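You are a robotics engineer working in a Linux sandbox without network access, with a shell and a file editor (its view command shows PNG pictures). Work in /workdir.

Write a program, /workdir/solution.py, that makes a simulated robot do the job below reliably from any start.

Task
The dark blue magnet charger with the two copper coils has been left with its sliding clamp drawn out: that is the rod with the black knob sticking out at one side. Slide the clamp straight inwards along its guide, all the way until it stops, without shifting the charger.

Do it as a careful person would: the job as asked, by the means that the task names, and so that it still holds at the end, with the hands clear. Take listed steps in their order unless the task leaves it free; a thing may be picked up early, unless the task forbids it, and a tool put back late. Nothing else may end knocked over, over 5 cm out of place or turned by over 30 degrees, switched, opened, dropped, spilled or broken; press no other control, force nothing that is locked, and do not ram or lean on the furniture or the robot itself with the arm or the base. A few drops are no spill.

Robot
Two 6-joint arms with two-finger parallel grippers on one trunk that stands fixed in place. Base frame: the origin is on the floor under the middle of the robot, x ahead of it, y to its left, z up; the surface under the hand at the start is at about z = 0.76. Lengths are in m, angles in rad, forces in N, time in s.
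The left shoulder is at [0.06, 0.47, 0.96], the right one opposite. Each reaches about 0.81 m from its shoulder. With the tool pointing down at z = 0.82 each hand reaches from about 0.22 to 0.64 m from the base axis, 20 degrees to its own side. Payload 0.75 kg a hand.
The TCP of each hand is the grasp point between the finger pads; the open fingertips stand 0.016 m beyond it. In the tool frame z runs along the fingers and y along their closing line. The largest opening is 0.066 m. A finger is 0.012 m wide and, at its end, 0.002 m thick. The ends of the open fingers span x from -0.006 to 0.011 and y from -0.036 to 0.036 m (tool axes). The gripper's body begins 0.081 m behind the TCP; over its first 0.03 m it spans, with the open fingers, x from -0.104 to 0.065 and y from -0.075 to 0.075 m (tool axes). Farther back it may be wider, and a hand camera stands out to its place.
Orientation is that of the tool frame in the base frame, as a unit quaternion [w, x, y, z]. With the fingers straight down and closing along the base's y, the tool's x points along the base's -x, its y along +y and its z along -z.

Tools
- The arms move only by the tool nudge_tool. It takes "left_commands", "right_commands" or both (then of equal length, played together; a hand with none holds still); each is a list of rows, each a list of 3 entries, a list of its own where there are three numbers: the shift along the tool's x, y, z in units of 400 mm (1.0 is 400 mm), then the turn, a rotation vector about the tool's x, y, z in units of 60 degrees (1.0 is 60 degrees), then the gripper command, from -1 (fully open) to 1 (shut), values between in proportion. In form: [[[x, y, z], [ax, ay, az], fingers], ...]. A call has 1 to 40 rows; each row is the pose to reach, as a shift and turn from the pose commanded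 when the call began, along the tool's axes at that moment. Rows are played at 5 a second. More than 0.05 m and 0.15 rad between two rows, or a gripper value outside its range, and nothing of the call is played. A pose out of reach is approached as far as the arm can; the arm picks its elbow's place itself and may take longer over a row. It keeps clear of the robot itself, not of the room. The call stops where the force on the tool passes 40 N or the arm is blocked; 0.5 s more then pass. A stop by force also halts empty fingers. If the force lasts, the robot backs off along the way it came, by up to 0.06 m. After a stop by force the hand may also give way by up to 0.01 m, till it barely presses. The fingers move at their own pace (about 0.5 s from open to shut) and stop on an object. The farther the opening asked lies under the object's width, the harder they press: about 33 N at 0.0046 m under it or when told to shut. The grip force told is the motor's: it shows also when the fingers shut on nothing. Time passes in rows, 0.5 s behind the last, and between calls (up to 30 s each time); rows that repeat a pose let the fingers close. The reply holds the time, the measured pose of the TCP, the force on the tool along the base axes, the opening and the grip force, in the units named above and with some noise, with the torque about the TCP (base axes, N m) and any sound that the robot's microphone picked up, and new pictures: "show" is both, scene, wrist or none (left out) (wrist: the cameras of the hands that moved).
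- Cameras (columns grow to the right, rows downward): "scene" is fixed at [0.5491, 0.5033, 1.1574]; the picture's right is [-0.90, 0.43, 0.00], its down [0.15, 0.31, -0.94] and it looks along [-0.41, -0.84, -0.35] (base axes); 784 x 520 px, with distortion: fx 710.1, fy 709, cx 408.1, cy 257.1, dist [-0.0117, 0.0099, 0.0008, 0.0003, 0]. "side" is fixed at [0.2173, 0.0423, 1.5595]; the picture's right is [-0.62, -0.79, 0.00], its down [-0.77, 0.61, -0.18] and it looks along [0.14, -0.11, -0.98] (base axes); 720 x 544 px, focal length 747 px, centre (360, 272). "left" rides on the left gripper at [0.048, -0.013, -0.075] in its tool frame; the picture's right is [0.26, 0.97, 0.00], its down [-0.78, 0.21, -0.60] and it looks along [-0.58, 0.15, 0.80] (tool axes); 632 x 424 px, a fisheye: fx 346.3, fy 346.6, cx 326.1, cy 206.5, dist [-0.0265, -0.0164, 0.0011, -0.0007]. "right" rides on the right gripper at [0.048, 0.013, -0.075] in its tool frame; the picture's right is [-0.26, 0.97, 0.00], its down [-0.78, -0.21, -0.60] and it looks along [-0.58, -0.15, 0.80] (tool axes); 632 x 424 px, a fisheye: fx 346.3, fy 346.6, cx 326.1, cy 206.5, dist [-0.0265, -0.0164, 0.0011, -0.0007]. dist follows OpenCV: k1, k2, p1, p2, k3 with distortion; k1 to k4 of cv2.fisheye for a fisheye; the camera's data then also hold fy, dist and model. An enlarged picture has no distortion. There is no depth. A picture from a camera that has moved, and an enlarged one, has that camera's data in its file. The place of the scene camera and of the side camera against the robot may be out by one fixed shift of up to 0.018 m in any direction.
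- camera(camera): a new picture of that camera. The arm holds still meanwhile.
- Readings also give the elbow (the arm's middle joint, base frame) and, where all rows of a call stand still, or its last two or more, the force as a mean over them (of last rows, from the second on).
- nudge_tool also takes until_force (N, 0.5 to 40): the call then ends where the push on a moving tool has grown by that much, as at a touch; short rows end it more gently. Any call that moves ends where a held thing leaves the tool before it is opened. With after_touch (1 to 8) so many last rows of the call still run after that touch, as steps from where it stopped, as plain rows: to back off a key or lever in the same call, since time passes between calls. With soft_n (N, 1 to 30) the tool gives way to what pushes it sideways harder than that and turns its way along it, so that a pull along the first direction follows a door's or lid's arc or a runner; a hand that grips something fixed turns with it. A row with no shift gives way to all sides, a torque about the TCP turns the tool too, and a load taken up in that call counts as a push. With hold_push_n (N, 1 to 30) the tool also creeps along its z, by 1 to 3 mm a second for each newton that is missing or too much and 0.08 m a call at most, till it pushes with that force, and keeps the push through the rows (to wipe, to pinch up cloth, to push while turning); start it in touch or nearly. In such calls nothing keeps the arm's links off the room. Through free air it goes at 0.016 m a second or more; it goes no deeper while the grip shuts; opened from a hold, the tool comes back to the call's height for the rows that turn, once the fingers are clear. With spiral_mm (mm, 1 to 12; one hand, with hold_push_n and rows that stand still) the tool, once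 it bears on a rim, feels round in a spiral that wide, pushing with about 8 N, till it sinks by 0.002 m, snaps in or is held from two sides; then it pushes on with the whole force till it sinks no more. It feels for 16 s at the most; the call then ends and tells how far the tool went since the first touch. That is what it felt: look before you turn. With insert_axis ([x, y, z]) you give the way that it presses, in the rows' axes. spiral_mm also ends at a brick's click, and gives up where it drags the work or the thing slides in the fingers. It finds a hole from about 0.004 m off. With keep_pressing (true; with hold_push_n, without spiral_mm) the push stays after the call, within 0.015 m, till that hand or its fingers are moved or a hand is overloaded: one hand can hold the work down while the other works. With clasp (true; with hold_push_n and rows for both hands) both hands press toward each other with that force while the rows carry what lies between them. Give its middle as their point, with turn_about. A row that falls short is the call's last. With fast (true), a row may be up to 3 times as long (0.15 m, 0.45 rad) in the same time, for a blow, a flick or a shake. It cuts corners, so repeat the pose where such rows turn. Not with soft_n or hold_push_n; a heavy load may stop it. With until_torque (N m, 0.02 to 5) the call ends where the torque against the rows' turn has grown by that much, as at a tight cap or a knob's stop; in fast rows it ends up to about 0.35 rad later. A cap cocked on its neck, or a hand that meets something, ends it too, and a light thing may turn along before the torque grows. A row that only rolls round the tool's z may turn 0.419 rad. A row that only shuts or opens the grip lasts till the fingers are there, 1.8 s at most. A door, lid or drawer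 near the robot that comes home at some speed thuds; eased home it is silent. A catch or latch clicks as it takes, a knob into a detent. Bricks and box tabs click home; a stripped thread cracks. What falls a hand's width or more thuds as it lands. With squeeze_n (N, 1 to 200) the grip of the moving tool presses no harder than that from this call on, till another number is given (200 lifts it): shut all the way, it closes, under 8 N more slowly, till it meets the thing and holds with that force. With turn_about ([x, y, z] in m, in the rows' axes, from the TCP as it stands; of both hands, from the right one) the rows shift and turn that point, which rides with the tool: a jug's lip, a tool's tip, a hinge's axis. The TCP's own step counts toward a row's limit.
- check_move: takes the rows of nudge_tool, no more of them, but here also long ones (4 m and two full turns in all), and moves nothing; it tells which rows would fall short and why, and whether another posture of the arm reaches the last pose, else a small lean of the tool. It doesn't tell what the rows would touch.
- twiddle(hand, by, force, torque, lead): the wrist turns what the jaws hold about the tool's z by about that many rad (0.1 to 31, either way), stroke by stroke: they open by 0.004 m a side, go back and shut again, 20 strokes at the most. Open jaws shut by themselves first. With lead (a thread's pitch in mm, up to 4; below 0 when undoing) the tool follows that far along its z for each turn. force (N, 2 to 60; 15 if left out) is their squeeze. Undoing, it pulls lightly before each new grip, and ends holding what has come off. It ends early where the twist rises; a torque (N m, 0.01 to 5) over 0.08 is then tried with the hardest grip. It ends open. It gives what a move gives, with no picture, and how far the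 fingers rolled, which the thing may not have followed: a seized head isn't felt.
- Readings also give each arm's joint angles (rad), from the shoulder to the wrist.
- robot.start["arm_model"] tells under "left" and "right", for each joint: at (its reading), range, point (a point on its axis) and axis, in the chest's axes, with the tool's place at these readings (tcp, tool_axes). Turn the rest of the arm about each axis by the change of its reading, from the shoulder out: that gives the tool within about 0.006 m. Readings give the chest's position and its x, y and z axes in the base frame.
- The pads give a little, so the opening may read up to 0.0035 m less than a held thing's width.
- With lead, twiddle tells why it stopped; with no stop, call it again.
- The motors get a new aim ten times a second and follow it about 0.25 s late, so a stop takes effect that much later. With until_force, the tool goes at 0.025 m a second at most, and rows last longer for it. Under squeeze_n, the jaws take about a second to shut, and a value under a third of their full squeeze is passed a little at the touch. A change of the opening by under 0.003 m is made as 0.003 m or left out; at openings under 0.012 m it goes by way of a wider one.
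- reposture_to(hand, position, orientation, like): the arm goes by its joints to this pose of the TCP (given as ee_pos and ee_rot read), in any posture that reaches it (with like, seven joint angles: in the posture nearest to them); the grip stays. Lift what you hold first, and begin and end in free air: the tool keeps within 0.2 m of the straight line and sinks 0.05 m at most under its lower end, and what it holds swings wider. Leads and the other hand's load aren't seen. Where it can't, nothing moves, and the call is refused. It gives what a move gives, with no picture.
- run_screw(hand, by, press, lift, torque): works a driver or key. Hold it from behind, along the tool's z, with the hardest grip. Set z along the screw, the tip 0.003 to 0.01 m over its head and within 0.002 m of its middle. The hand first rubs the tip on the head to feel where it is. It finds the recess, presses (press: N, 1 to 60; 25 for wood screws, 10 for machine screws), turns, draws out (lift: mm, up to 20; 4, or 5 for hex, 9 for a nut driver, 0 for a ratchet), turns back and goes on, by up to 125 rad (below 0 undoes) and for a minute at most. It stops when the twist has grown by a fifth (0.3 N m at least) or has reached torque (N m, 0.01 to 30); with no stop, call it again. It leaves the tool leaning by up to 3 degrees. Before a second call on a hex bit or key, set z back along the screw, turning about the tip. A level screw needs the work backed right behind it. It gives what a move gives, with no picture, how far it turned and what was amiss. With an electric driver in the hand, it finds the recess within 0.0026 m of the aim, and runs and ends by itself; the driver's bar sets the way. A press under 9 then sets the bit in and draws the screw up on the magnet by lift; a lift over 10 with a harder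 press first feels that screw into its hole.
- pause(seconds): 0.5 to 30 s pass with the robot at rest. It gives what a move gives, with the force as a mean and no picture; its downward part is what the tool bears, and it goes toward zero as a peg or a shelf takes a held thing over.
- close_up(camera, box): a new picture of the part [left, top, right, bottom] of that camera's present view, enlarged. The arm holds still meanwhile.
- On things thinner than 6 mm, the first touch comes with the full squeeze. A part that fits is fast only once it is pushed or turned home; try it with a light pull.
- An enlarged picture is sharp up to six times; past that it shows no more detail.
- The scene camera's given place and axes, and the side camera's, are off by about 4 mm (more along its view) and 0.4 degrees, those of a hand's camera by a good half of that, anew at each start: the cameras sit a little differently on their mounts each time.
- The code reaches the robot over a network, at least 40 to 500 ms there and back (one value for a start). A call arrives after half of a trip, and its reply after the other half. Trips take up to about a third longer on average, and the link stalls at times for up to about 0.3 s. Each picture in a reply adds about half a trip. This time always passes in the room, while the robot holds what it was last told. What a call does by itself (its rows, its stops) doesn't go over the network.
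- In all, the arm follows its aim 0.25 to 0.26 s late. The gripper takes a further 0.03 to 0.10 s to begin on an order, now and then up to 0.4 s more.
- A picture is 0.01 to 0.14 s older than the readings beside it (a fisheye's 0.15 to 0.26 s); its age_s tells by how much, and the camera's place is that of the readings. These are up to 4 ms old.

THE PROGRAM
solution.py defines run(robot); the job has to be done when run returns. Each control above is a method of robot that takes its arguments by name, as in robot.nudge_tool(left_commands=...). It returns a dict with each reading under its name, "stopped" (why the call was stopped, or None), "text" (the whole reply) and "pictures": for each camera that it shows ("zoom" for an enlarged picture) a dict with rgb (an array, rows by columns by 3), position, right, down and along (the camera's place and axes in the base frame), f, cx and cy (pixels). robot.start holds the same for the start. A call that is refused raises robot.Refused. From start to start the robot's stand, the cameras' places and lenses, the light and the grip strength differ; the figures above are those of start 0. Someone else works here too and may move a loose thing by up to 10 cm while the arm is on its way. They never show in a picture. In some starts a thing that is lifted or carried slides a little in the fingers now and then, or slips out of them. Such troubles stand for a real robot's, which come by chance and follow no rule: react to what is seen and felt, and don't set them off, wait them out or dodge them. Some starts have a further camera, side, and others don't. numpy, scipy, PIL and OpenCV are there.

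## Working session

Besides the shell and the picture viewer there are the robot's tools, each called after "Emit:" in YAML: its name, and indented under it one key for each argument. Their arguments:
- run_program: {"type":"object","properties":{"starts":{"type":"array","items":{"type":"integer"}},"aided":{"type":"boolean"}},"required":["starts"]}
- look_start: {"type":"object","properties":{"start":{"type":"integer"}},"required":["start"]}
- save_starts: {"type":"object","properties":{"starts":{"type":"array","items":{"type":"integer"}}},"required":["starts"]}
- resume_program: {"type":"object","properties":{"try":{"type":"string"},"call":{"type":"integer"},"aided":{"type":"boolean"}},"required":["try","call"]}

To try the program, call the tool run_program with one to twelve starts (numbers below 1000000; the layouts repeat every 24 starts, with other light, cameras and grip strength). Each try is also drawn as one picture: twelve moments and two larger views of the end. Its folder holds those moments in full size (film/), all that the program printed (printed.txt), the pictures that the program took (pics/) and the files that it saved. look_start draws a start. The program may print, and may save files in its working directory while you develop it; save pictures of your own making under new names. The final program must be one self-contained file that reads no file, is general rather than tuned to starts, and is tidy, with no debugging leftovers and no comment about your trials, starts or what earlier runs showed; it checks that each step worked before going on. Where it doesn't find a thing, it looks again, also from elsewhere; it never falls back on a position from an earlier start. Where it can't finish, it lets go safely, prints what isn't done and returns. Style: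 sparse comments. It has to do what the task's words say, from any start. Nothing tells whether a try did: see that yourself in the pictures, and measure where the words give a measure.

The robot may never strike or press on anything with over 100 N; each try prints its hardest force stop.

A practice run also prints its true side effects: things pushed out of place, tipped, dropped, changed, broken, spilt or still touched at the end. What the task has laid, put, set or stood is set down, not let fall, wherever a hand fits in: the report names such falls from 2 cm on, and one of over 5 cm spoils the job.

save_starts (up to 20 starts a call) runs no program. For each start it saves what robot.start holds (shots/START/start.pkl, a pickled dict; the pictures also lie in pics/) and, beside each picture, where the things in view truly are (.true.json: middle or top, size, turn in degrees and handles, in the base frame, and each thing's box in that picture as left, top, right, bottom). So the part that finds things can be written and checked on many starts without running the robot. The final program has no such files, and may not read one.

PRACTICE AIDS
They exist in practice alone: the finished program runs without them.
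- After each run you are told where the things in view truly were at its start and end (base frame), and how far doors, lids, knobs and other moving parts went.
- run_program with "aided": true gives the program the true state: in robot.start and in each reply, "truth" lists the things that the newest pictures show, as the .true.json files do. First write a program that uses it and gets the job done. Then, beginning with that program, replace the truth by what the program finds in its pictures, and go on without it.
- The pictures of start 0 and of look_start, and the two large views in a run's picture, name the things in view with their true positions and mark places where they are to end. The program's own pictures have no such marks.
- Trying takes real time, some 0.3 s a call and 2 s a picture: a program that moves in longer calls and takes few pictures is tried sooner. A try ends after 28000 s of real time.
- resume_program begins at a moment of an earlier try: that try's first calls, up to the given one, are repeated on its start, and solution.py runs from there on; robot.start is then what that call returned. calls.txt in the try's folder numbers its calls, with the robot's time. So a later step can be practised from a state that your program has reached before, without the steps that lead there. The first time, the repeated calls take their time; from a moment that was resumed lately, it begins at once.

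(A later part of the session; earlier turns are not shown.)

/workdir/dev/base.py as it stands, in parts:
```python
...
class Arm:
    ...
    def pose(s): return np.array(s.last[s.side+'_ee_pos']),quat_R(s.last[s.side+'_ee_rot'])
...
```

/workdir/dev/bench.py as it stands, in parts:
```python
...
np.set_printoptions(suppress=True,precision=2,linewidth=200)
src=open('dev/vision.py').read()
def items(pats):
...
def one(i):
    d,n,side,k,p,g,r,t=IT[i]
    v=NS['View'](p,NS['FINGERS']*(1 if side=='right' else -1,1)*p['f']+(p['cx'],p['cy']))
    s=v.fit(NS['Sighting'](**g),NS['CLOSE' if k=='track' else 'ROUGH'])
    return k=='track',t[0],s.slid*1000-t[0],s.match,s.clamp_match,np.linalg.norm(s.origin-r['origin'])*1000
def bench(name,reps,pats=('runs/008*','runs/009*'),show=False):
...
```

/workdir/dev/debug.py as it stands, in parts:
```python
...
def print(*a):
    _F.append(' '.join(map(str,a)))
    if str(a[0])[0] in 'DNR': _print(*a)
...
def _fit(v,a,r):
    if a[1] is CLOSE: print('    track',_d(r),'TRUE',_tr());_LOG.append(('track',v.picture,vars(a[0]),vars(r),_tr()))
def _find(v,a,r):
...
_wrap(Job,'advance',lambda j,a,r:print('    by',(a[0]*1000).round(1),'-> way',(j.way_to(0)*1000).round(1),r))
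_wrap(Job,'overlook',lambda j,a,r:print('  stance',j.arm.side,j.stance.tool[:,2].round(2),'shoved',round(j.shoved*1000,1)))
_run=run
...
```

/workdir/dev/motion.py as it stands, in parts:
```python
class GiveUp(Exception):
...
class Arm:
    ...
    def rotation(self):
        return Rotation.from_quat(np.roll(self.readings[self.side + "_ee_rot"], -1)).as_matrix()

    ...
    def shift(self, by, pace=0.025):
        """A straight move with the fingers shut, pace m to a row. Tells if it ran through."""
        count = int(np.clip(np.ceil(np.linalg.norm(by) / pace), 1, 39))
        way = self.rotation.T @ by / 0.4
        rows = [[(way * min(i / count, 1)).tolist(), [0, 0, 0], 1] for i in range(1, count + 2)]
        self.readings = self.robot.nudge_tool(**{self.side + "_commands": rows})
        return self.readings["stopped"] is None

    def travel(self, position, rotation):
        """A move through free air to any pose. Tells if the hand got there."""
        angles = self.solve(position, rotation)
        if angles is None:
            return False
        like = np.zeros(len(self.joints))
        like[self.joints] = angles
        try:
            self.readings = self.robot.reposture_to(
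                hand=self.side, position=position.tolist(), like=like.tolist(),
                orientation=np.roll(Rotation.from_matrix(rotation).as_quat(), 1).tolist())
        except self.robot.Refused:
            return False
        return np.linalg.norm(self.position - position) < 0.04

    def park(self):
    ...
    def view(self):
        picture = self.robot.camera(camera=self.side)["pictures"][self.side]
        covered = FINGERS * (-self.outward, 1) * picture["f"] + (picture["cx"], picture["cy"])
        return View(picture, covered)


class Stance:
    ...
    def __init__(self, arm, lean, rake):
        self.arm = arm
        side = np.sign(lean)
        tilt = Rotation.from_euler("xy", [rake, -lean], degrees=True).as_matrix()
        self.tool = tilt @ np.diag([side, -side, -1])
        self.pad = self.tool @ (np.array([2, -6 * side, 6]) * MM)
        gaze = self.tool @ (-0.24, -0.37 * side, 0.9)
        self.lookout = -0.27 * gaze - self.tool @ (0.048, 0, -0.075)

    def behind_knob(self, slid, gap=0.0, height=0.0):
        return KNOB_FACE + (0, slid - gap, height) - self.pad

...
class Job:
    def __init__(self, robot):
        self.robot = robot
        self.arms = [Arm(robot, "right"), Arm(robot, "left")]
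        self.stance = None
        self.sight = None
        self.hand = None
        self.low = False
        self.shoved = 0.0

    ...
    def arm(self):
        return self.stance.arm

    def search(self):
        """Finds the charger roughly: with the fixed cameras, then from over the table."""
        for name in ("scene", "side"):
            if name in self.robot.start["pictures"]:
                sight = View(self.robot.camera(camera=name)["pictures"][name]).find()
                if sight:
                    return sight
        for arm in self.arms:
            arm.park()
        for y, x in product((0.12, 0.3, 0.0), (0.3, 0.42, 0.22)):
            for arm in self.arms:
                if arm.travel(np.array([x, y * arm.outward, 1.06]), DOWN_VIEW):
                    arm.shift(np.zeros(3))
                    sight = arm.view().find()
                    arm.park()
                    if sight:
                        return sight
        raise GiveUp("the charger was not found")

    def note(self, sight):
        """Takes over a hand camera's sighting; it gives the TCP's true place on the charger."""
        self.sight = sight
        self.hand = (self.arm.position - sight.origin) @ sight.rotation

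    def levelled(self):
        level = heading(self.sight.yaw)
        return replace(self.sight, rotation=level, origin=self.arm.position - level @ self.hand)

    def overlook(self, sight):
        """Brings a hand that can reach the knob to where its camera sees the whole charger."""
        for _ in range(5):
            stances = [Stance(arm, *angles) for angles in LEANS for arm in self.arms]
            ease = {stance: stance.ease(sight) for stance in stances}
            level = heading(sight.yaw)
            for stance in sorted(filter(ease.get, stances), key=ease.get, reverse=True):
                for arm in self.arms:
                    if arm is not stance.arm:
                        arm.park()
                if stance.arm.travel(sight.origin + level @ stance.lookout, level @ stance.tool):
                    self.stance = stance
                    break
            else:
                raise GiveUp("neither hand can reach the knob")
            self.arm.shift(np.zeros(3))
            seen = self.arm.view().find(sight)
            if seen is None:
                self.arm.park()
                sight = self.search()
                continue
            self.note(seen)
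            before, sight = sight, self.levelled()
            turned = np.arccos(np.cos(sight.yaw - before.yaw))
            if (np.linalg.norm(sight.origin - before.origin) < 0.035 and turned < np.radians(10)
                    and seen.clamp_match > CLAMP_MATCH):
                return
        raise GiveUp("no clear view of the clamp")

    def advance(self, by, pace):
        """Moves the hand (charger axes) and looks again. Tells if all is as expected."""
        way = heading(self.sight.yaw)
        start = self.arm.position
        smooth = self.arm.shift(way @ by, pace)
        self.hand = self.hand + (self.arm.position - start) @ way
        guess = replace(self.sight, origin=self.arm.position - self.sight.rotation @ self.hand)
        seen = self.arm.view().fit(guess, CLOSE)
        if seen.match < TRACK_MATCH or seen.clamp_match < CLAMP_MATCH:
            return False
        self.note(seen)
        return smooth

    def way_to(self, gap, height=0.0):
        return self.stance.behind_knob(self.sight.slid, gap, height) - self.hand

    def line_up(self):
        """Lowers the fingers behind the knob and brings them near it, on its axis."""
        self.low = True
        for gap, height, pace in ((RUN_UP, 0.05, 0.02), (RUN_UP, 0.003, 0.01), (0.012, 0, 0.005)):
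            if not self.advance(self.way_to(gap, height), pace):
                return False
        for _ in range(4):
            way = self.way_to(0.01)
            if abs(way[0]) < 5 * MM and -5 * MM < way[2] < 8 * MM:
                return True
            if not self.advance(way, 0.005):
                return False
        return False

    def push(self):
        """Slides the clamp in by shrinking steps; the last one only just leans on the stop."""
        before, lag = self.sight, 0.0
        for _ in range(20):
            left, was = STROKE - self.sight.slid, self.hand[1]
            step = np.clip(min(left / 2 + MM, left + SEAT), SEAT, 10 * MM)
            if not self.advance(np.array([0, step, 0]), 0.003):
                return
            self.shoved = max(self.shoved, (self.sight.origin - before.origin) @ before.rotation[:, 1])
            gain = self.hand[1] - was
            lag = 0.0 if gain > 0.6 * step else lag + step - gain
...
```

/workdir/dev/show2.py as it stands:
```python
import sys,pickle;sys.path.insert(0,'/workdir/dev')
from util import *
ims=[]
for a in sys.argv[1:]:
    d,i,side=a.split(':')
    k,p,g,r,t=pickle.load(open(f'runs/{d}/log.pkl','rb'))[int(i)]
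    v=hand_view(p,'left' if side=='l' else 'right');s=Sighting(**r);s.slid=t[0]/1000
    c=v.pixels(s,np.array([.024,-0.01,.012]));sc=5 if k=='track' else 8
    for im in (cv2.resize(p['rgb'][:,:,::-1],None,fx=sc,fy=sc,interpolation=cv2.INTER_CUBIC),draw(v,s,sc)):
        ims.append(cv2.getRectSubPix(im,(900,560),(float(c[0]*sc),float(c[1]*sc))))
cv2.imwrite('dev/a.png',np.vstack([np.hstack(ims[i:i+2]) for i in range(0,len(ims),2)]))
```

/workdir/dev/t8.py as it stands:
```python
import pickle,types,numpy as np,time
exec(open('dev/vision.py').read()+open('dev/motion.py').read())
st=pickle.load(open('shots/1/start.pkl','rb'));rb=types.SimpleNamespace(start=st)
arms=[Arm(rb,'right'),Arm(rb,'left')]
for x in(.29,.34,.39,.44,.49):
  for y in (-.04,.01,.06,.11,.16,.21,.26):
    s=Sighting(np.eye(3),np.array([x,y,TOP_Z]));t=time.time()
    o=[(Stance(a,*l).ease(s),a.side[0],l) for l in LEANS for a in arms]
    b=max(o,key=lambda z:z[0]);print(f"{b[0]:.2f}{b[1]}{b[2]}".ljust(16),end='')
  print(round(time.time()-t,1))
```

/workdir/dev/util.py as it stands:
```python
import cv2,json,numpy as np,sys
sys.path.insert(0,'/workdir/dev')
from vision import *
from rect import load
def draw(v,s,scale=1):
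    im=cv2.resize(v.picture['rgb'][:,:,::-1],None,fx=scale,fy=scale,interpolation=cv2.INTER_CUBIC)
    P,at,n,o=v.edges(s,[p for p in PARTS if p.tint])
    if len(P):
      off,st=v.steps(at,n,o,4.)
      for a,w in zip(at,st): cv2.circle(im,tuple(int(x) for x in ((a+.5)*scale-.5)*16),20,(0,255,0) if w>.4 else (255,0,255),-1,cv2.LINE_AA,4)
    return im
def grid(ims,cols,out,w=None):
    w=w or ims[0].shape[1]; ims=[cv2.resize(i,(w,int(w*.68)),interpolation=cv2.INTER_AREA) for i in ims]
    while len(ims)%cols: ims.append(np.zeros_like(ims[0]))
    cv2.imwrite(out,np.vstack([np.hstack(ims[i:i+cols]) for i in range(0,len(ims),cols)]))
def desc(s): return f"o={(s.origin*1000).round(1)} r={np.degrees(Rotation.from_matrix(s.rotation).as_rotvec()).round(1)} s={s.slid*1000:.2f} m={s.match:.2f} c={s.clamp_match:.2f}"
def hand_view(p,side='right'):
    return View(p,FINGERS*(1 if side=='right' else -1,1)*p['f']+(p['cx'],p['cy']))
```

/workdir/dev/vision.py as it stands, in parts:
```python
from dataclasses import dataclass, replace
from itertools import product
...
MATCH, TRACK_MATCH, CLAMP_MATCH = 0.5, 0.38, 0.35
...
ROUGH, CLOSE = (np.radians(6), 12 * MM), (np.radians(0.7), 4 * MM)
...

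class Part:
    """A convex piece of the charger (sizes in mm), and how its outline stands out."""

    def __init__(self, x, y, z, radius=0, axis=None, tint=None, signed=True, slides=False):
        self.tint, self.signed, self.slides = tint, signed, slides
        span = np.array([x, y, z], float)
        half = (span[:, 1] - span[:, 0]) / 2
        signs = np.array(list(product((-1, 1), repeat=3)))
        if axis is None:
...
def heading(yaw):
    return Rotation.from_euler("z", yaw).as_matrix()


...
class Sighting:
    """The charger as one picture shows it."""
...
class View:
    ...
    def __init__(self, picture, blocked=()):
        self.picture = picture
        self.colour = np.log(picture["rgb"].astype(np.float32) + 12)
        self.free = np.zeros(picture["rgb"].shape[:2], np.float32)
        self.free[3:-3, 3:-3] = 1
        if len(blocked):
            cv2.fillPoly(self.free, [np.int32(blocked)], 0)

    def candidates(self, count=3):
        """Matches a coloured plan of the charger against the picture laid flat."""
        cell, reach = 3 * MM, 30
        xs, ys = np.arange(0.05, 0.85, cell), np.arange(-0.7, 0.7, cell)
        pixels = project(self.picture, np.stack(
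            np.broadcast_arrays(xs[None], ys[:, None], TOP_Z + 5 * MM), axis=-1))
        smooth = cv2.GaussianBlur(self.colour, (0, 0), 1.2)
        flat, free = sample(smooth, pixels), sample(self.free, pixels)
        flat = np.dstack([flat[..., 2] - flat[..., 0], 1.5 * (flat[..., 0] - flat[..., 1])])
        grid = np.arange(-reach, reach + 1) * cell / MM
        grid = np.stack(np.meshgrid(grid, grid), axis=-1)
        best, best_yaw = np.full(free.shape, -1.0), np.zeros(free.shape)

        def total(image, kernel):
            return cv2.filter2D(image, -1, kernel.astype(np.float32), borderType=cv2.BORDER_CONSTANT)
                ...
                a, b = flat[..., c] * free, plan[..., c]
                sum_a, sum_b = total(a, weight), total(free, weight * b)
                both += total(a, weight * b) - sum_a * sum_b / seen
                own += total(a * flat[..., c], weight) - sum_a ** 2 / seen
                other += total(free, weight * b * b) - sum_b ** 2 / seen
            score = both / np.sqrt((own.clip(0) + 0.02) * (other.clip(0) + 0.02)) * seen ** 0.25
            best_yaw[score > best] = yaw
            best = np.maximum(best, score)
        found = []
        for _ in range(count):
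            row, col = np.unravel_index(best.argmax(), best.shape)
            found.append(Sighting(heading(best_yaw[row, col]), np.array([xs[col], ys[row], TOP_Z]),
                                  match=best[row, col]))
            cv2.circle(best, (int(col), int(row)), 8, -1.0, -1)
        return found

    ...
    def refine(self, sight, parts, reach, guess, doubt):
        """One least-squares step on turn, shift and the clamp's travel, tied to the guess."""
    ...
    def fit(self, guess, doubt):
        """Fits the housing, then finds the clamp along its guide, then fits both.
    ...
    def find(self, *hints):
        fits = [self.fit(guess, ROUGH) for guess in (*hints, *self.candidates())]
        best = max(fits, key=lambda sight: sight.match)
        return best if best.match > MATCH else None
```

```bash
cd /workdir; cat > dev/b1.py <<'E'
exec(open('dev/bench.py').read())
c30=[("+ 12)","+ 30)"),("0.12 ** 2","0.09 ** 2")]
c60=[("+ 12)","+ 70)"),("0.12 ** 2","0.06 ** 2")]
soft=[("(0.3 * reach)","(0.6 * reach)")]
wide=[("for reach in (1.5, 1, 1):","for reach in (1.5, 1.5, 1.5):")]
bench('30 soft',c30+soft)
bench('30 wide',c30+wide)
bench('70',c60)
bench('70 sw',c60+soft+wide,show=True)
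E
time OMP_NUM_THREADS=1 python3 dev/b1.py;  OMP_NUM_THREADS=1 python3 dev/show2.py 009_start6:3:r 009_start6:7:r 009_start6:9:r
```

```text
30 soft   track     n=62 mean=0.04 sd=0.23 min=-0.48 max=0.62 m>=0.44 c>=0.46 do=0.4
30 soft   track>25  n=20 mean=0.15 sd=0.16 min=-0.04 max=0.60 m>=0.57 c>=0.54 do=0.2
30 soft   find      n=14 mean=0.21 sd=0.41 min=-0.38 max=1.17 m>=0.66 c>=0.50 do=1.2
30 wide   track     n=62 mean=0.03 sd=0.25 min=-0.52 max=0.67 m>=0.44 c>=0.46 do=0.4
30 wide   track>25  n=20 mean=0.15 sd=0.18 min=-0.04 max=0.67 m>=0.56 c>=0.53 do=0.2
30 wide   find      n=14 mean=0.24 sd=0.42 min=-0.32 max=1.23 m>=0.69 c>=0.51 do=0.6
70        track     n=62 mean=0.03 sd=0.28 min=-0.49 max=0.80 m>=0.47 c>=0.46 do=0.5
70        track>25  n=20 mean=0.10 sd=0.25 min=-0.26 max=0.69 m>=0.60 c>=0.55 do=0.4
70        find      n=14 mean=0.22 sd=0.39 min=-0.31 max=1.24 m>=0.72 c>=0.50 do=0.3
70 sw     track     n=62 mean=0.00 sd=0.19 min=-0.45 max=0.41 m>=0.47 c>=0.49 do=0.6
70 sw     track>25  n=20 mean=0.13 sd=0.11 min=-0.05 max=0.35 m>=0.60 c>=0.56 do=0.4
70 sw     find      n=14 mean=0.17 sd=0.39 min=-0.32 max=0.97 m>=0.68 c>=0.52 do=1.3
runs/008_start0 9 right [ 0.   30.    0.48  0.77  0.58  0.07]
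runs/008_start1 10 right [ 0.   30.    0.6   0.77  0.62  0.14]
runs/008_start2 9 right [ 0.   30.    0.52  0.77  0.64  0.16]
runs/009_start1 12 left [ 0.   29.9   0.97  0.72  0.52  1.21]
runs/009_start7 11 left [ 0.   30.    0.65  0.76  0.64  0.21]
real	1m9.731s
user	2m12.774s
sys	0m0.832s
```

View /workdir/dev/a.png

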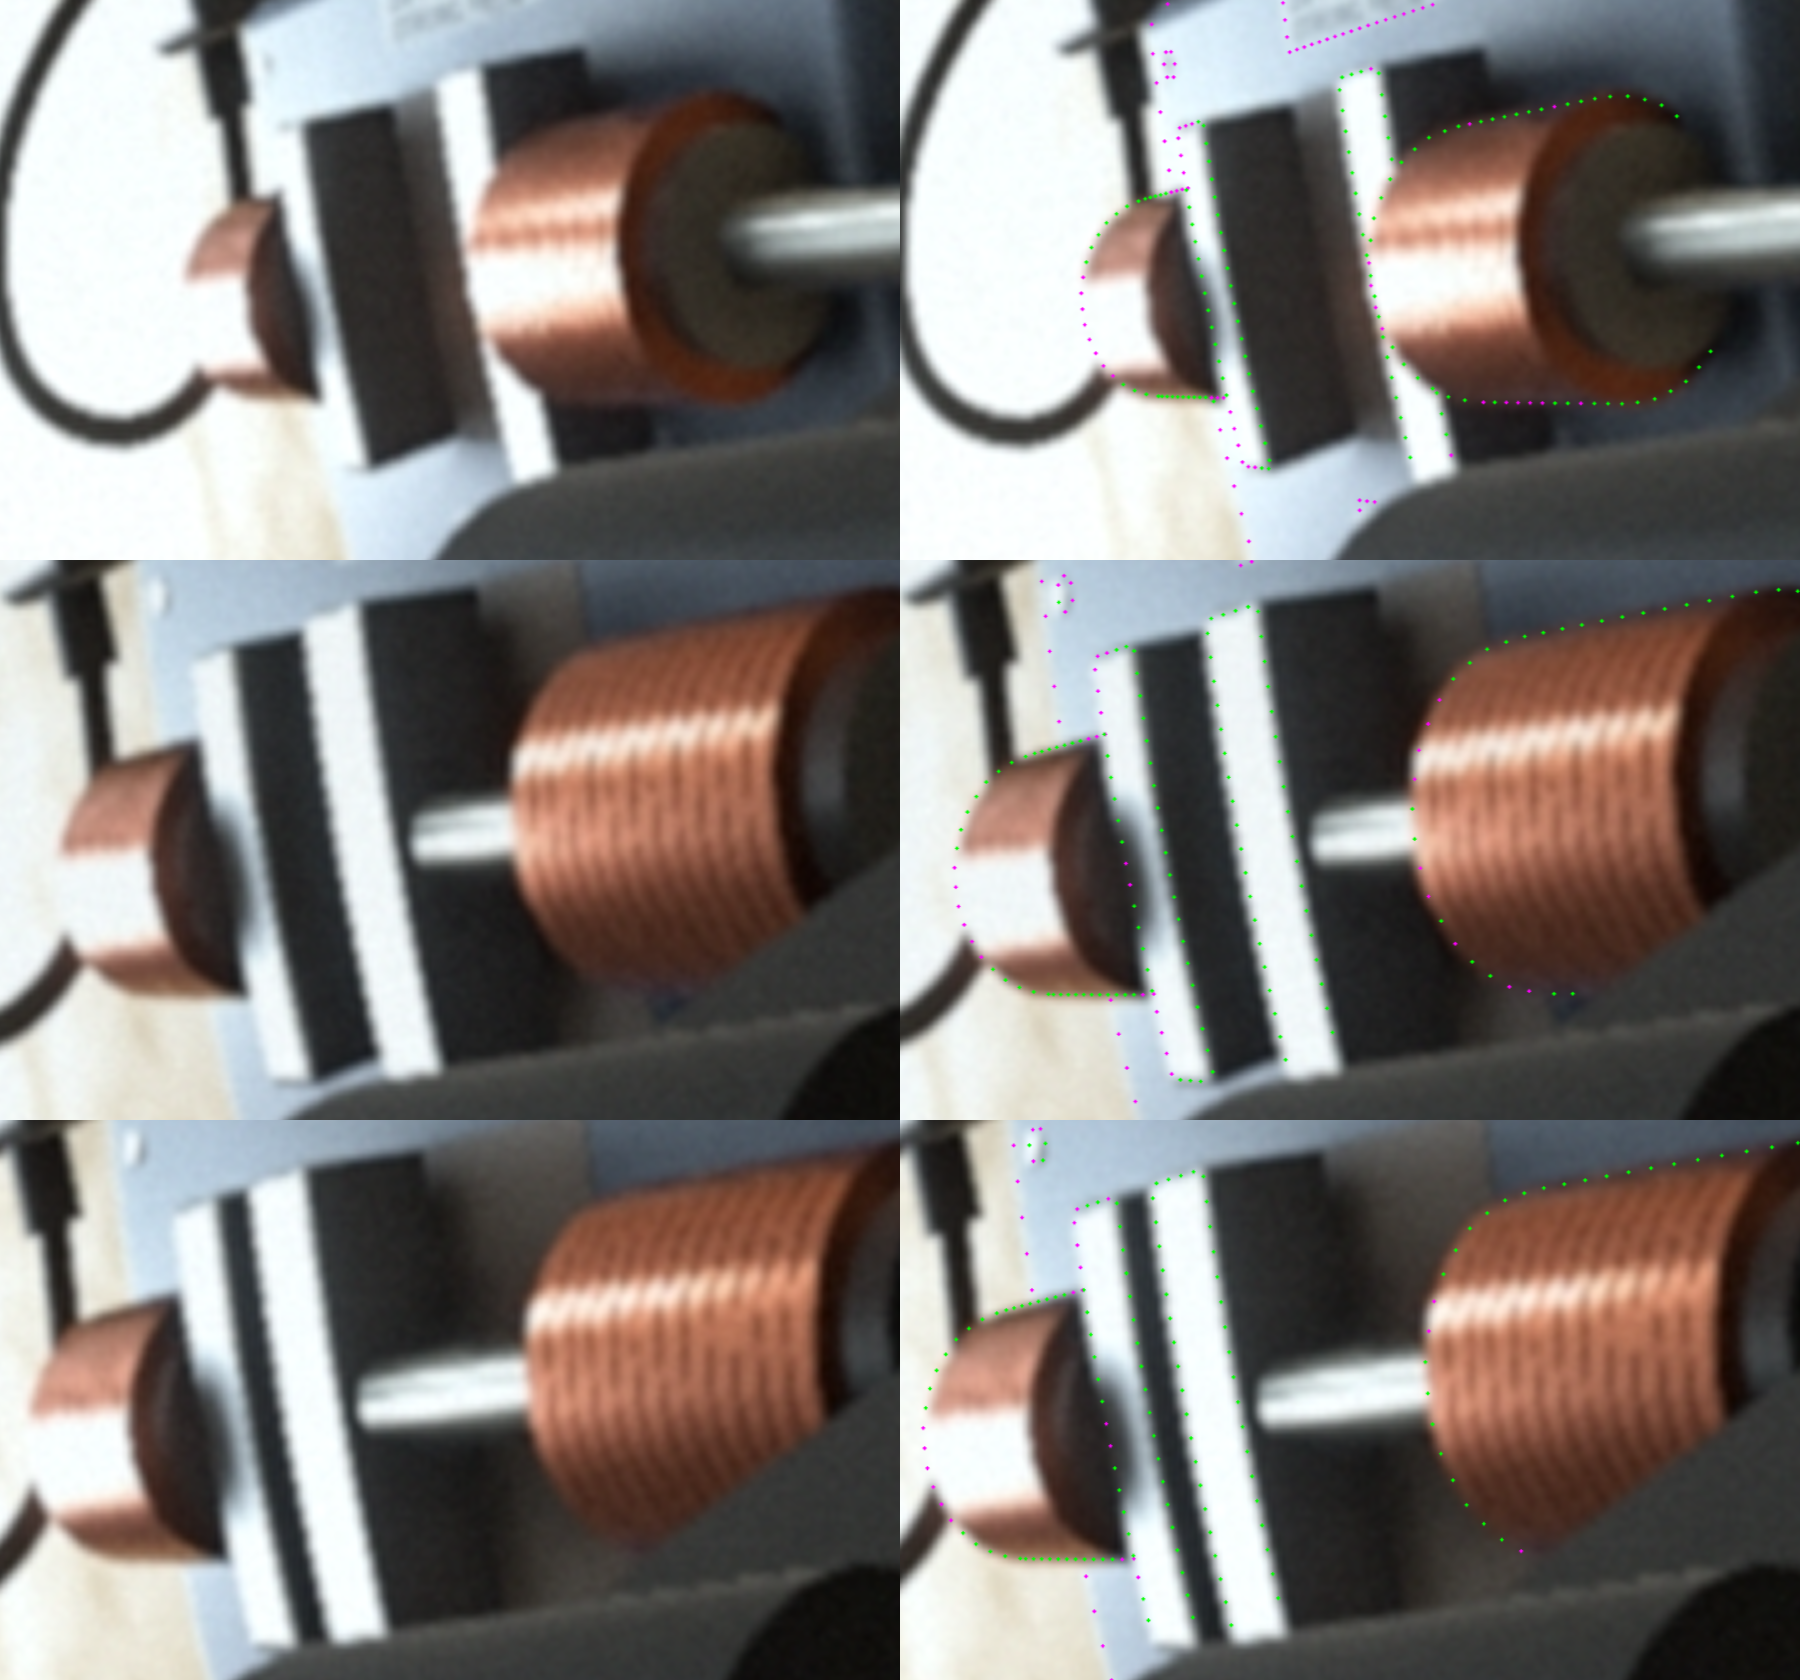

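```bash
cd /workdir; python3 - <<'E'
v=open('dev/vision.py').read()
v=v.replace('self.colour = np.log(picture["rgb"].astype(np.float32) + 12)','self.colour = np.log(picture["rgb"].astype(np.float32) + 70)')
v=v.replace('smooth = cv2.GaussianBlur(self.colour, (0, 0), 1.2)','smooth = cv2.GaussianBlur(np.log(self.picture["rgb"].astype(np.float32) + 12), (0, 0), 1.2)')
v=v.replace("0.12 ** 2","0.06 ** 2").replace("(0.3 * reach)","(0.6 * reach)")
v=v.replace("""        for reach in (1.5, 1, 1):
            sight = self.refine(sight, fixed + moving, reach * fine, guess, doubt)""","""        for _ in range(3):
            sight = self.refine(sight, fixed + moving, 1.5 * fine, guess, doubt)""")
open('dev/vision.py','w').write(v)
E
cat dev/t3.py
cat > dev/b2.py <<'E'
exec(open('dev/bench.py').read())
NS={'__name__':'__main__'};exec(src,NS);IT=[i for i in items(('runs/008*','runs/009*')) if i[3]=='track']
def two(j):
    rng=np.random.default_rng(j);d,n,side,k,p,g,r,t=IT[j%len(IT)]
    v=NS['View'](p,NS['FINGERS']*(1 if side=='right' else -1,1)*p['f']+(p['cx'],p['cy']))
    off=[6,10,15,25,50,90][j//len(IT)];a=rng.uniform(0,7)
    g=NS['Sighting'](**r);g.origin=g.origin+np.array([np.cos(a),np.sin(a),0])*off/1000
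    s=v.fit(g,NS['CLOSE'])
    return off,np.linalg.norm(s.origin-r['origin'])*1000,s.slid*1000-t[0],s.match,s.clamp_match
with Pool(2) as P:R=np.array(P.map(two,range(6*len(IT))))
for off in np.unique(R[:,0]):
    r=R[R[:,0]==off];ok=(r[:,1]<3)&(abs(r[:,2])<1.5)
    print(off,'locked',ok.sum(),'of',len(r),'min m',r[ok,3].min() if ok.any() else None,'| wrong, top (err,serr,m,c):',*r[~ok][np.argsort(-r[~ok,3])[:4],1:])
E
time OMP_NUM_THREADS=1 python3 dev/b2.py
```

```text
from util import *
import pickle,time
for i in range(int(sys.argv[1]),int(sys.argv[2])):
    st=pickle.load(open(f'shots/{i}/start.pkl','rb'))
    y=[t for f in('left','scene','right','side') for t in json.load(open(f'shots/{i}/pics/000_{f}.true.json'))['things'] if t['name']=='magnet charger clamp'][0]['centre'][1]+.061
    out=[]
    for c,p in st['pictures'].items():
        v=View(p);cs=v.candidates(2);fs=[v.fit(g,ROUGH) for g in cs]
        out.append(c[:2]+' '+' '.join(f"{'*' if np.linalg.norm(f.origin-(.39,y,.818))<.04 and abs(f.yaw)<.2 else ' '}{g.match:.2f}/{f.match:.2f}" for g,f in zip(cs,fs)))
    print(i,' | '.join(out),flush=True)
6.0 locked 60 of 62 min m 0.46366802893017406 | wrong, top (err,serr,m,c): [ 4.22 -4.79  0.5   0.47] [ 4.2  -5.19  0.45  0.45]
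10.0 locked 8 of 62 min m 0.45236535143890405 | wrong, top (err,serr,m,c): [4.19 3.9  0.57 0.67] [ 8.29 -0.38  0.56  0.38] [ 4.49 -4.18  0.55  0.39] [5.64 2.86 0.54 0.29]
15.0 locked 0 of 62 min m None | wrong, top (err,serr,m,c): [ 8.11 -8.27  0.56  0.68] [ 8.5  -8.1   0.51  0.67] [ 12.18 -11.98   0.49   0.69] [ 8.25 26.65  0.46  0.43]
25.0 locked 0 of 62 min m None | wrong, top (err,serr,m,c): [ 18.66 -11.27   0.4    0.3 ] [19.6  -9.95  0.38  0.26] [24.28 15.54  0.38  0.44] [ 25.27 -24.86   0.33   0.67]
50.0 locked 0 of 62 min m None | wrong, top (err,serr,m,c): [52.58 10.6   0.27  0.09] [50.65 28.21  0.23  0.1 ] [48.65 30.64  0.21  0.13] [ 50.37 -30.     0.21   0.  ]
90.0 locked 0 of 62 min m None | wrong, top (err,serr,m,c): [87.04  9.68  0.23  0.08] [93.04 22.96  0.23  0.52] [96.44 22.88  0.22  0.35] [92.7  18.04  0.22  0.35]
real	1m19.838s
user	2m34.258s
sys	0m1.274s
```

```bash
cd /workdir; (OMP_NUM_THREADS=1 PYTHONPATH=dev python3 dev/t3.py 0 14 > dev/o1.txt 2>&1 & OMP_NUM_THREADS=1 PYTHONPATH=dev python3 dev/t3.py 14 28 > dev/o2.txt 2>&1; wait); cat dev/o1.txt dev/o2.txt
```

```text
Traceback (most recent call last):
  File "/workdir/dev/t3.py", line 1, in <module>
    from util import *
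  File "/workdir/dev/util.py", line 1, in <module>
    import cv2,json,numpy as np,sys
ModuleNotFoundError: No module named 'cv2'
Traceback (most recent call last):
  File "/workdir/dev/t3.py", line 1, in <module>
    from util import *
  File "/workdir/dev/util.py", line 1, in <module>
    import cv2,json,numpy as np,sys
ModuleNotFoundError: No module named 'cv2'
```

```bash
cd /workdir; (OMP_NUM_THREADS=1 python3 dev/t3.py 0 14 > dev/o1.txt 2>&1 & OMP_NUM_THREADS=1 python3 dev/t3.py 14 28 > dev/o2.txt 2>&1; wait); cat dev/o1.txt dev/o2.txt
```

```text
0 sc *0.72/0.82  0.57/0.27 | ri *0.78/0.67  0.59/0.16 | le *0.76/0.71  0.58/0.30 | si *0.69/0.41  0.57/0.17
1 sc *0.63/0.80  0.55/0.25 | ri *0.79/0.75  0.59/0.17 | le *0.82/0.78  0.58/0.16 | si *0.84/0.77  0.55/0.19
2 sc *0.65/0.81  0.57/0.24 | ri *0.75/0.61  0.57/0.16 | le *0.81/0.74  0.57/0.13 | si *0.78/0.58  0.54/0.17
3 sc *0.69/0.78  0.55/0.18 | ri *0.73/0.72  0.62/0.19 | le *0.84/0.66  0.61/0.29 | si *0.82/0.77  0.58/0.16
4 sc *0.71/0.71  0.59/0.17 | ri  0.51/0.16  0.49/0.23 | le *0.72/0.74  0.57/0.13 | si *0.87/0.81  0.60/0.22
5 sc *0.60/0.70  0.59/0.18 | ri *0.70/0.70  0.61/0.18 | le *0.75/0.70  0.58/0.09 | si *0.81/0.63  0.58/0.40
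6 sc *0.64/0.69  0.58/0.20 | ri *0.73/0.74  0.59/0.19 | le *0.78/0.66  0.58/0.33 | si *0.87/0.81  0.58/0.16
7 sc *0.68/0.74  0.55/0.20 | ri *0.59/0.39  0.56/0.12 | le  0.57/0.13  0.55/0.09 | si *0.86/0.83  0.57/0.17
8 sc *0.84/0.84  0.58/0.15 | ri *0.58/0.78  0.57/0.20 | le *0.74/0.70  0.60/0.36 | si *0.85/0.79  0.57/0.18
9 sc *0.65/0.63  0.58/0.29 | ri *0.58/0.64  0.57/0.15 | le *0.74/0.74  0.58/0.14 | si *0.85/0.85  0.58/0.21
10 sc *0.76/0.77  0.58/0.21 | ri *0.73/0.74  0.61/0.18 | le *0.79/0.78  0.58/0.28 | si *0.84/0.79  0.58/0.18
11 sc *0.75/0.74  0.57/0.21 | ri *0.66/0.41  0.56/0.15 | le *0.73/0.74  0.58/0.17 | si *0.82/0.77  0.60/0.21
12 sc *0.67/0.78  0.62/0.22 | ri  0.54/0.21  0.53/0.22 | le *0.72/0.75  0.59/0.17 | si *0.87/0.82  0.59/0.20
13 sc *0.64/0.79  0.56/0.25 | ri *0.74/0.71  0.58/0.18 | le *0.74/0.74  0.59/0.10 | si *0.85/0.80  0.58/0.21
14 sc *0.79/0.82  0.53/0.15 | ri  0.57/0.16  0.57/0.13 | le *0.74/0.63  0.57/0.13 | si *0.85/0.85  0.57/0.11
15 sc *0.71/0.79  0.58/0.28 | ri *0.74/0.82  0.61/0.23 | le *0.74/0.62  0.59/0.14 | si *0.86/0.82  0.58/0.19
16 sc *0.69/0.70  0.61/0.27 | ri *0.78/0.62  0.58/0.19 | le *0.80/0.68  0.58/0.12 | si *0.83/0.83  0.56/0.21
17 sc *0.69/0.72  0.60/0.24 | ri *0.77/0.74  0.60/0.16 | le *0.75/0.63  0.58/0.33 | si *0.85/0.80  0.61/0.17
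18 sc *0.79/0.81  0.59/0.18 | ri *0.72/0.81  0.61/0.17 | le *0.68/0.57  0.57/0.13 | si *0.86/0.85  0.58/0.22
19 sc *0.72/0.70  0.56/0.18 | ri *0.75/0.60  0.60/0.16 | le *0.80/0.72  0.56/0.10 | si *0.83/0.80  0.57/0.18
20 sc *0.71/0.75  0.60/0.12 | ri  0.56/0.17 *0.55/0.70 | le *0.74/0.79  0.61/0.40 | si *0.86/0.84  0.56/0.18
21 sc *0.66/0.69  0.58/0.15 | ri *0.75/0.63  0.57/0.17 | le *0.71/0.76  0.61/0.17 | si *0.84/0.83  0.57/0.19
22 sc *0.79/0.78  0.57/0.19 | ri *0.64/0.40  0.55/0.17 | le *0.76/0.70  0.68/0.19 | si *0.82/0.74  0.55/0.09
23 sc *0.67/0.79  0.60/0.31 | ri *0.78/0.77  0.61/0.18 | le  0.58/0.12 *0.56/0.72 | si *0.86/0.82  0.57/0.19
24 sc *0.70/0.70  0.60/0.28 | ri *0.59/0.74  0.55/0.34 | le *0.77/0.70  0.57/0.24 | si  0.60/0.19 *0.60/0.38
25 sc *0.70/0.81  0.54/0.14 | ri *0.73/0.57  0.55/0.15 | le *0.75/0.80  0.59/0.20 | si *0.87/0.86  0.53/0.21
26 sc *0.67/0.72  0.60/0.13 | ri *0.77/0.70  0.57/0.22 | le *0.78/0.69  0.58/0.13 | si *0.86/0.72  0.67/0.50
27 sc *0.72/0.80  0.58/0.26 | ri *0.76/0.82  0.65/0.21 | le *0.80/0.61  0.60/0.24 | si *0.83/0.60  0.62/0.34
```

```bash
cd /workdir; python3 - <<'E'
v=open('dev/vision.py').read()
a=v.index('from dataclasses');b=v.index('class Part:')
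v='''"""Slides the magnet charger's clamp in to its stop with the shut fingers of one hand.

A model of the charger is fitted to the pictures. The hand's own camera measures the clamp's
travel after every step, so the push ends at the stop and does not carry the charger along.
"""
from dataclasses import dataclass, replace
from itertools import product

import cv2
import numpy as np
from scipy.spatial import ConvexHull
from scipy.spatial.transform import Rotation

# Charger frame: origin in the middle of the top face, z up, the clamp slides in along y.
MM = 0.001
TOP_Z = 0.76 + 58 * MM
STROKE = 30 * MM
KNOB_FACE = np.array([24, -102, 11]) * MM

RUN_UP = 45 * MM
SEAT = 1 * MM
PLAY = 0.3 * MM
MAX_SHIFT = 3 * MM
EASY_BEND = 1.3
LEANS = list(product((25, -25), (15, 25, 0)))
DOWN_VIEW = Rotation.from_euler("y", 195, degrees=True).as_matrix()

FIND_MATCH, TRACK_MATCH, CLAMP_MATCH = 0.5, 0.38, 0.35
ROUGH = (np.radians(6), 12 * MM)
BLUE, COPPER, RED = (-0.8, 0, 0.3), (1, -0.3, -0.7), (1, -1, 0)
LIGHT, DARK = (0.33, 0.33, 0.33), (-0.33, -0.33, -0.33)


'''+v[b:]
v=v.replace("best.match > MATCH","best.match > FIND_MATCH")
v=v.replace('''        found = []
        for _ in range(count):
            row, col = np.unravel_index(best.argmax(), best.shape)
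            found.append(Sighting(heading(best_yaw[row, col]), np.array([xs[col], ys[row], TOP_Z]),
                                  match=best[row, col]))
''','''        found = []
        for _ in range(count):
            row, col = np.unravel_index(best.argmax(), best.shape)
            found.append(Sighting(heading(best_yaw[row, col]), np.array([xs[col], ys[row], TOP_Z])))
''')
open('dev/vision.py','w').write(v)

m=open('dev/motion.py').read()
m=m.replace('''        except self.robot.Refused:
            return False
        return np''','''        except self.robot.Refused:
            return False
        self.shift(np.zeros(3))
        return np''')
m=m.replace('''"""A move through free air to any pose. Tells if the hand got there."""''','''"""Goes through free air to any pose and shuts the fingers. Tells if it got there."""''')
m=m.replace("                    arm.shift(np.zeros(3))\n","").replace("            self.arm.shift(np.zeros(3))\n            seen","            seen")
m=m.replace("gaze = self.tool @ (-0.24, -0.37 * side, 0.9)","gaze = self.tool @ (-0.28 - 0.04 * side * arm.outward, -0.37 * side, 0.9)")
a=m.index('    def advance(self')
m=m[:a]+'''    def advance(self, by, pace):
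        """Moves the hand (charger axes) and looks again. Tells if all is as expected."""
        level, start = heading(self.sight.yaw), self.arm.position
        smooth = self.arm.shift(level @ by, pace)
        self.hand = self.hand + (self.arm.position - start) @ level
        guess = replace(self.sight, origin=self.arm.position - self.sight.rotation @ self.hand)
        seen = self.arm.view().fit(guess, (np.radians(0.7), 3.5 * MM + 0.04 * np.linalg.norm(by)))
        plausible = -2 * MM < seen.slid - guess.slid < max(by[1], 0) + 3 * MM
        if not plausible or seen.match < TRACK_MATCH or seen.clamp_match < CLAMP_MATCH:
            return False
        self.note(seen)
        return smooth

    def way_to(self, gap, height=0.0):
        return self.stance.behind_knob(self.sight.slid, gap, height) - self.hand

    def line_up(self):
        """Lowers the fingers behind the knob; the run-up takes the joints' slack before they touch."""
        self.low = True
        for gap, height, pace in ((RUN_UP, 0.05, 0.02), (RUN_UP, 0.003, 0.01),
                                  (0.028, 0, 0.006), (0.012, 0, 0.006)):
            if not self.advance(self.way_to(gap, height), pace):
                return False
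        for _ in range(4):
            way = self.way_to(0.01)
            if abs(way[0]) < 4 * MM and -4 * MM < way[2] < 7 * MM:
                return True
            if not self.advance(way, 0.005):
                return False
        return False

    def push(self):
        """Slides the clamp in by shrinking steps till it just bears on the stop. Tells if it does."""
        start, lag = self.sight, 0.0
        for _ in range(20):
            left, before = STROKE - self.sight.slid, self.hand[1]
            step = np.clip(left / 2 + SEAT, SEAT, 10 * MM)
            smooth = self.advance(np.array([0, step, 0]), 0.003)
            self.shifted = max(self.shifted, (self.sight.origin - start.origin) @ start.rotation[:, 1])
            across, ahead, above = self.way_to(0)
            if not smooth or max(abs(across), abs(above), -ahead) > 10 * MM:
                return False
            gain = self.hand[1] - before
            lag = 0.0 if gain > 0.6 * step else lag + step - gain
            if lag > 2 * MM or (step > left + PLAY and self.sight.slid > STROKE - PLAY):
                return self.sight.slid > STROKE - SEAT
        return False

    def withdraw(self):
        """Back off the knob first, so that the fingers can't drag it, then up."""
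        if self.low:
            self.arm.shift(heading(self.sight.yaw) @ (0, -0.025, 0.012), 0.008)
            self.arm.shift(np.array([0, 0, 0.1]))
            self.low = False

    def do(self):
        self.overlook(self.search())
        for _ in range(5):
            seated = self.line_up() and self.push()
            sight = self.levelled()
            self.withdraw()
            self.overlook(sight)
            if seated and self.sight.slid > STROKE - SEAT:
                return
        raise GiveUp(f"it was last seen {(STROKE - self.sight.slid) / MM:.0f} mm from its stop")


def run(robot):
    job = Job(robot)
    try:
        job.do()
    except (GiveUp, robot.Refused) as reason:
        job.withdraw()
        print(f"Not done, the clamp could not be confirmed at its stop: {reason}.")
        return
    if job.shifted > MAX_SHIFT:
        print(f"Not done as asked: the clamp is in, but the charger moved {job.shifted / MM:.0f} mm.")
    else:
        print("Done: the clamp is in at its stop, the charger has stayed and the hands are clear.")
'''
m=m.replace("self.shoved = 0.0","self.shifted = 0.0")
open('dev/motion.py','w').write(m)
d=open('dev/debug.py').read()
d=d.replace("a[1] is CLOSE","a[1] is not ROUGH").replace("j.shoved","j.shifted")
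open('dev/debug.py','w').write(d)
b=open('dev/bench.py').read()
b=b.replace("NS['CLOSE' if k=='track' else 'ROUGH']","(np.radians(.7),.004) if k=='track' else NS['ROUGH']")
open('dev/bench.py','w').write(b)
E
cat > dev/sum.py <<'E'
import sys,glob,re
for d in sorted(sum((glob.glob(a) for a in sys.argv[1:]),[])):
    T=open(d+'/dbg.txt').read().split('\n');print('==',d,[l.strip() for l in T if 'stance' in l][-1:],T[-2][:40],'REFUSED'*any('REFUSED' in l for l in T),'STOP'*any('stopped' in l for l in T))
    for i,l in enumerate(T):
        m=re.search(r'(track|find) .* s=(\S+) m=(\S+) c=(\S+) TRUE \(([^,]+), (.*)\)',l)
        if m:
            tr=float(m[5]) if m[5]!='None' else float('nan')
            F=re.search(r'F=\[(.*?)\]',T[i-1]);F=sum(float(x)**2 for x in F[1].split(','))**.5 if F else 0
            print(f"  {m[1][0]} s={m[2]:>6} true={tr:4.1f} m={m[3]} c={m[4]} F={F:2.0f}",re.sub(r'\s+',' ',T[i+1]) if m[1]=='track' else m[6])
        elif 'find None' in l: print('  find None')
E
cat dev/vision.py dev/motion.py dev/debug.py > solution.py; OMP_NUM_THREADS=1 python3 dev/t8.py
```

```text
1.30r(25, 0)    1.30r(25, 15)   1.30r(25, 15)   1.30r(25, 15)   1.30r(25, 25)   1.30l(25, 15)   1.30l(25, 15)   0.2
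1.30r(25, 0)    1.30r(25, 15)   1.30r(25, 15)   1.30r(25, 15)   1.30l(25, 0)    1.30l(25, 0)    1.30l(25, 15)   0.3
1.30r(25, 0)    1.30r(25, 15)   1.30r(25, 15)   1.24r(25, 15)   1.16l(25, 0)    1.30l(25, 0)    1.30l(25, 15)   0.4
1.30r(25, 15)   1.30r(25, 15)   1.30r(25, 15)   1.22r(25, 25)   0.95l(25, 0)    1.26l(25, 0)    1.30l(25, 0)    0.5
1.30r(25, 15)   1.30r(25, 15)   1.24r(25, 25)   0.98r(25, 25)   0.63l(25, 0)    1.03l(25, 0)    1.29l(25, 0)    0.5
```

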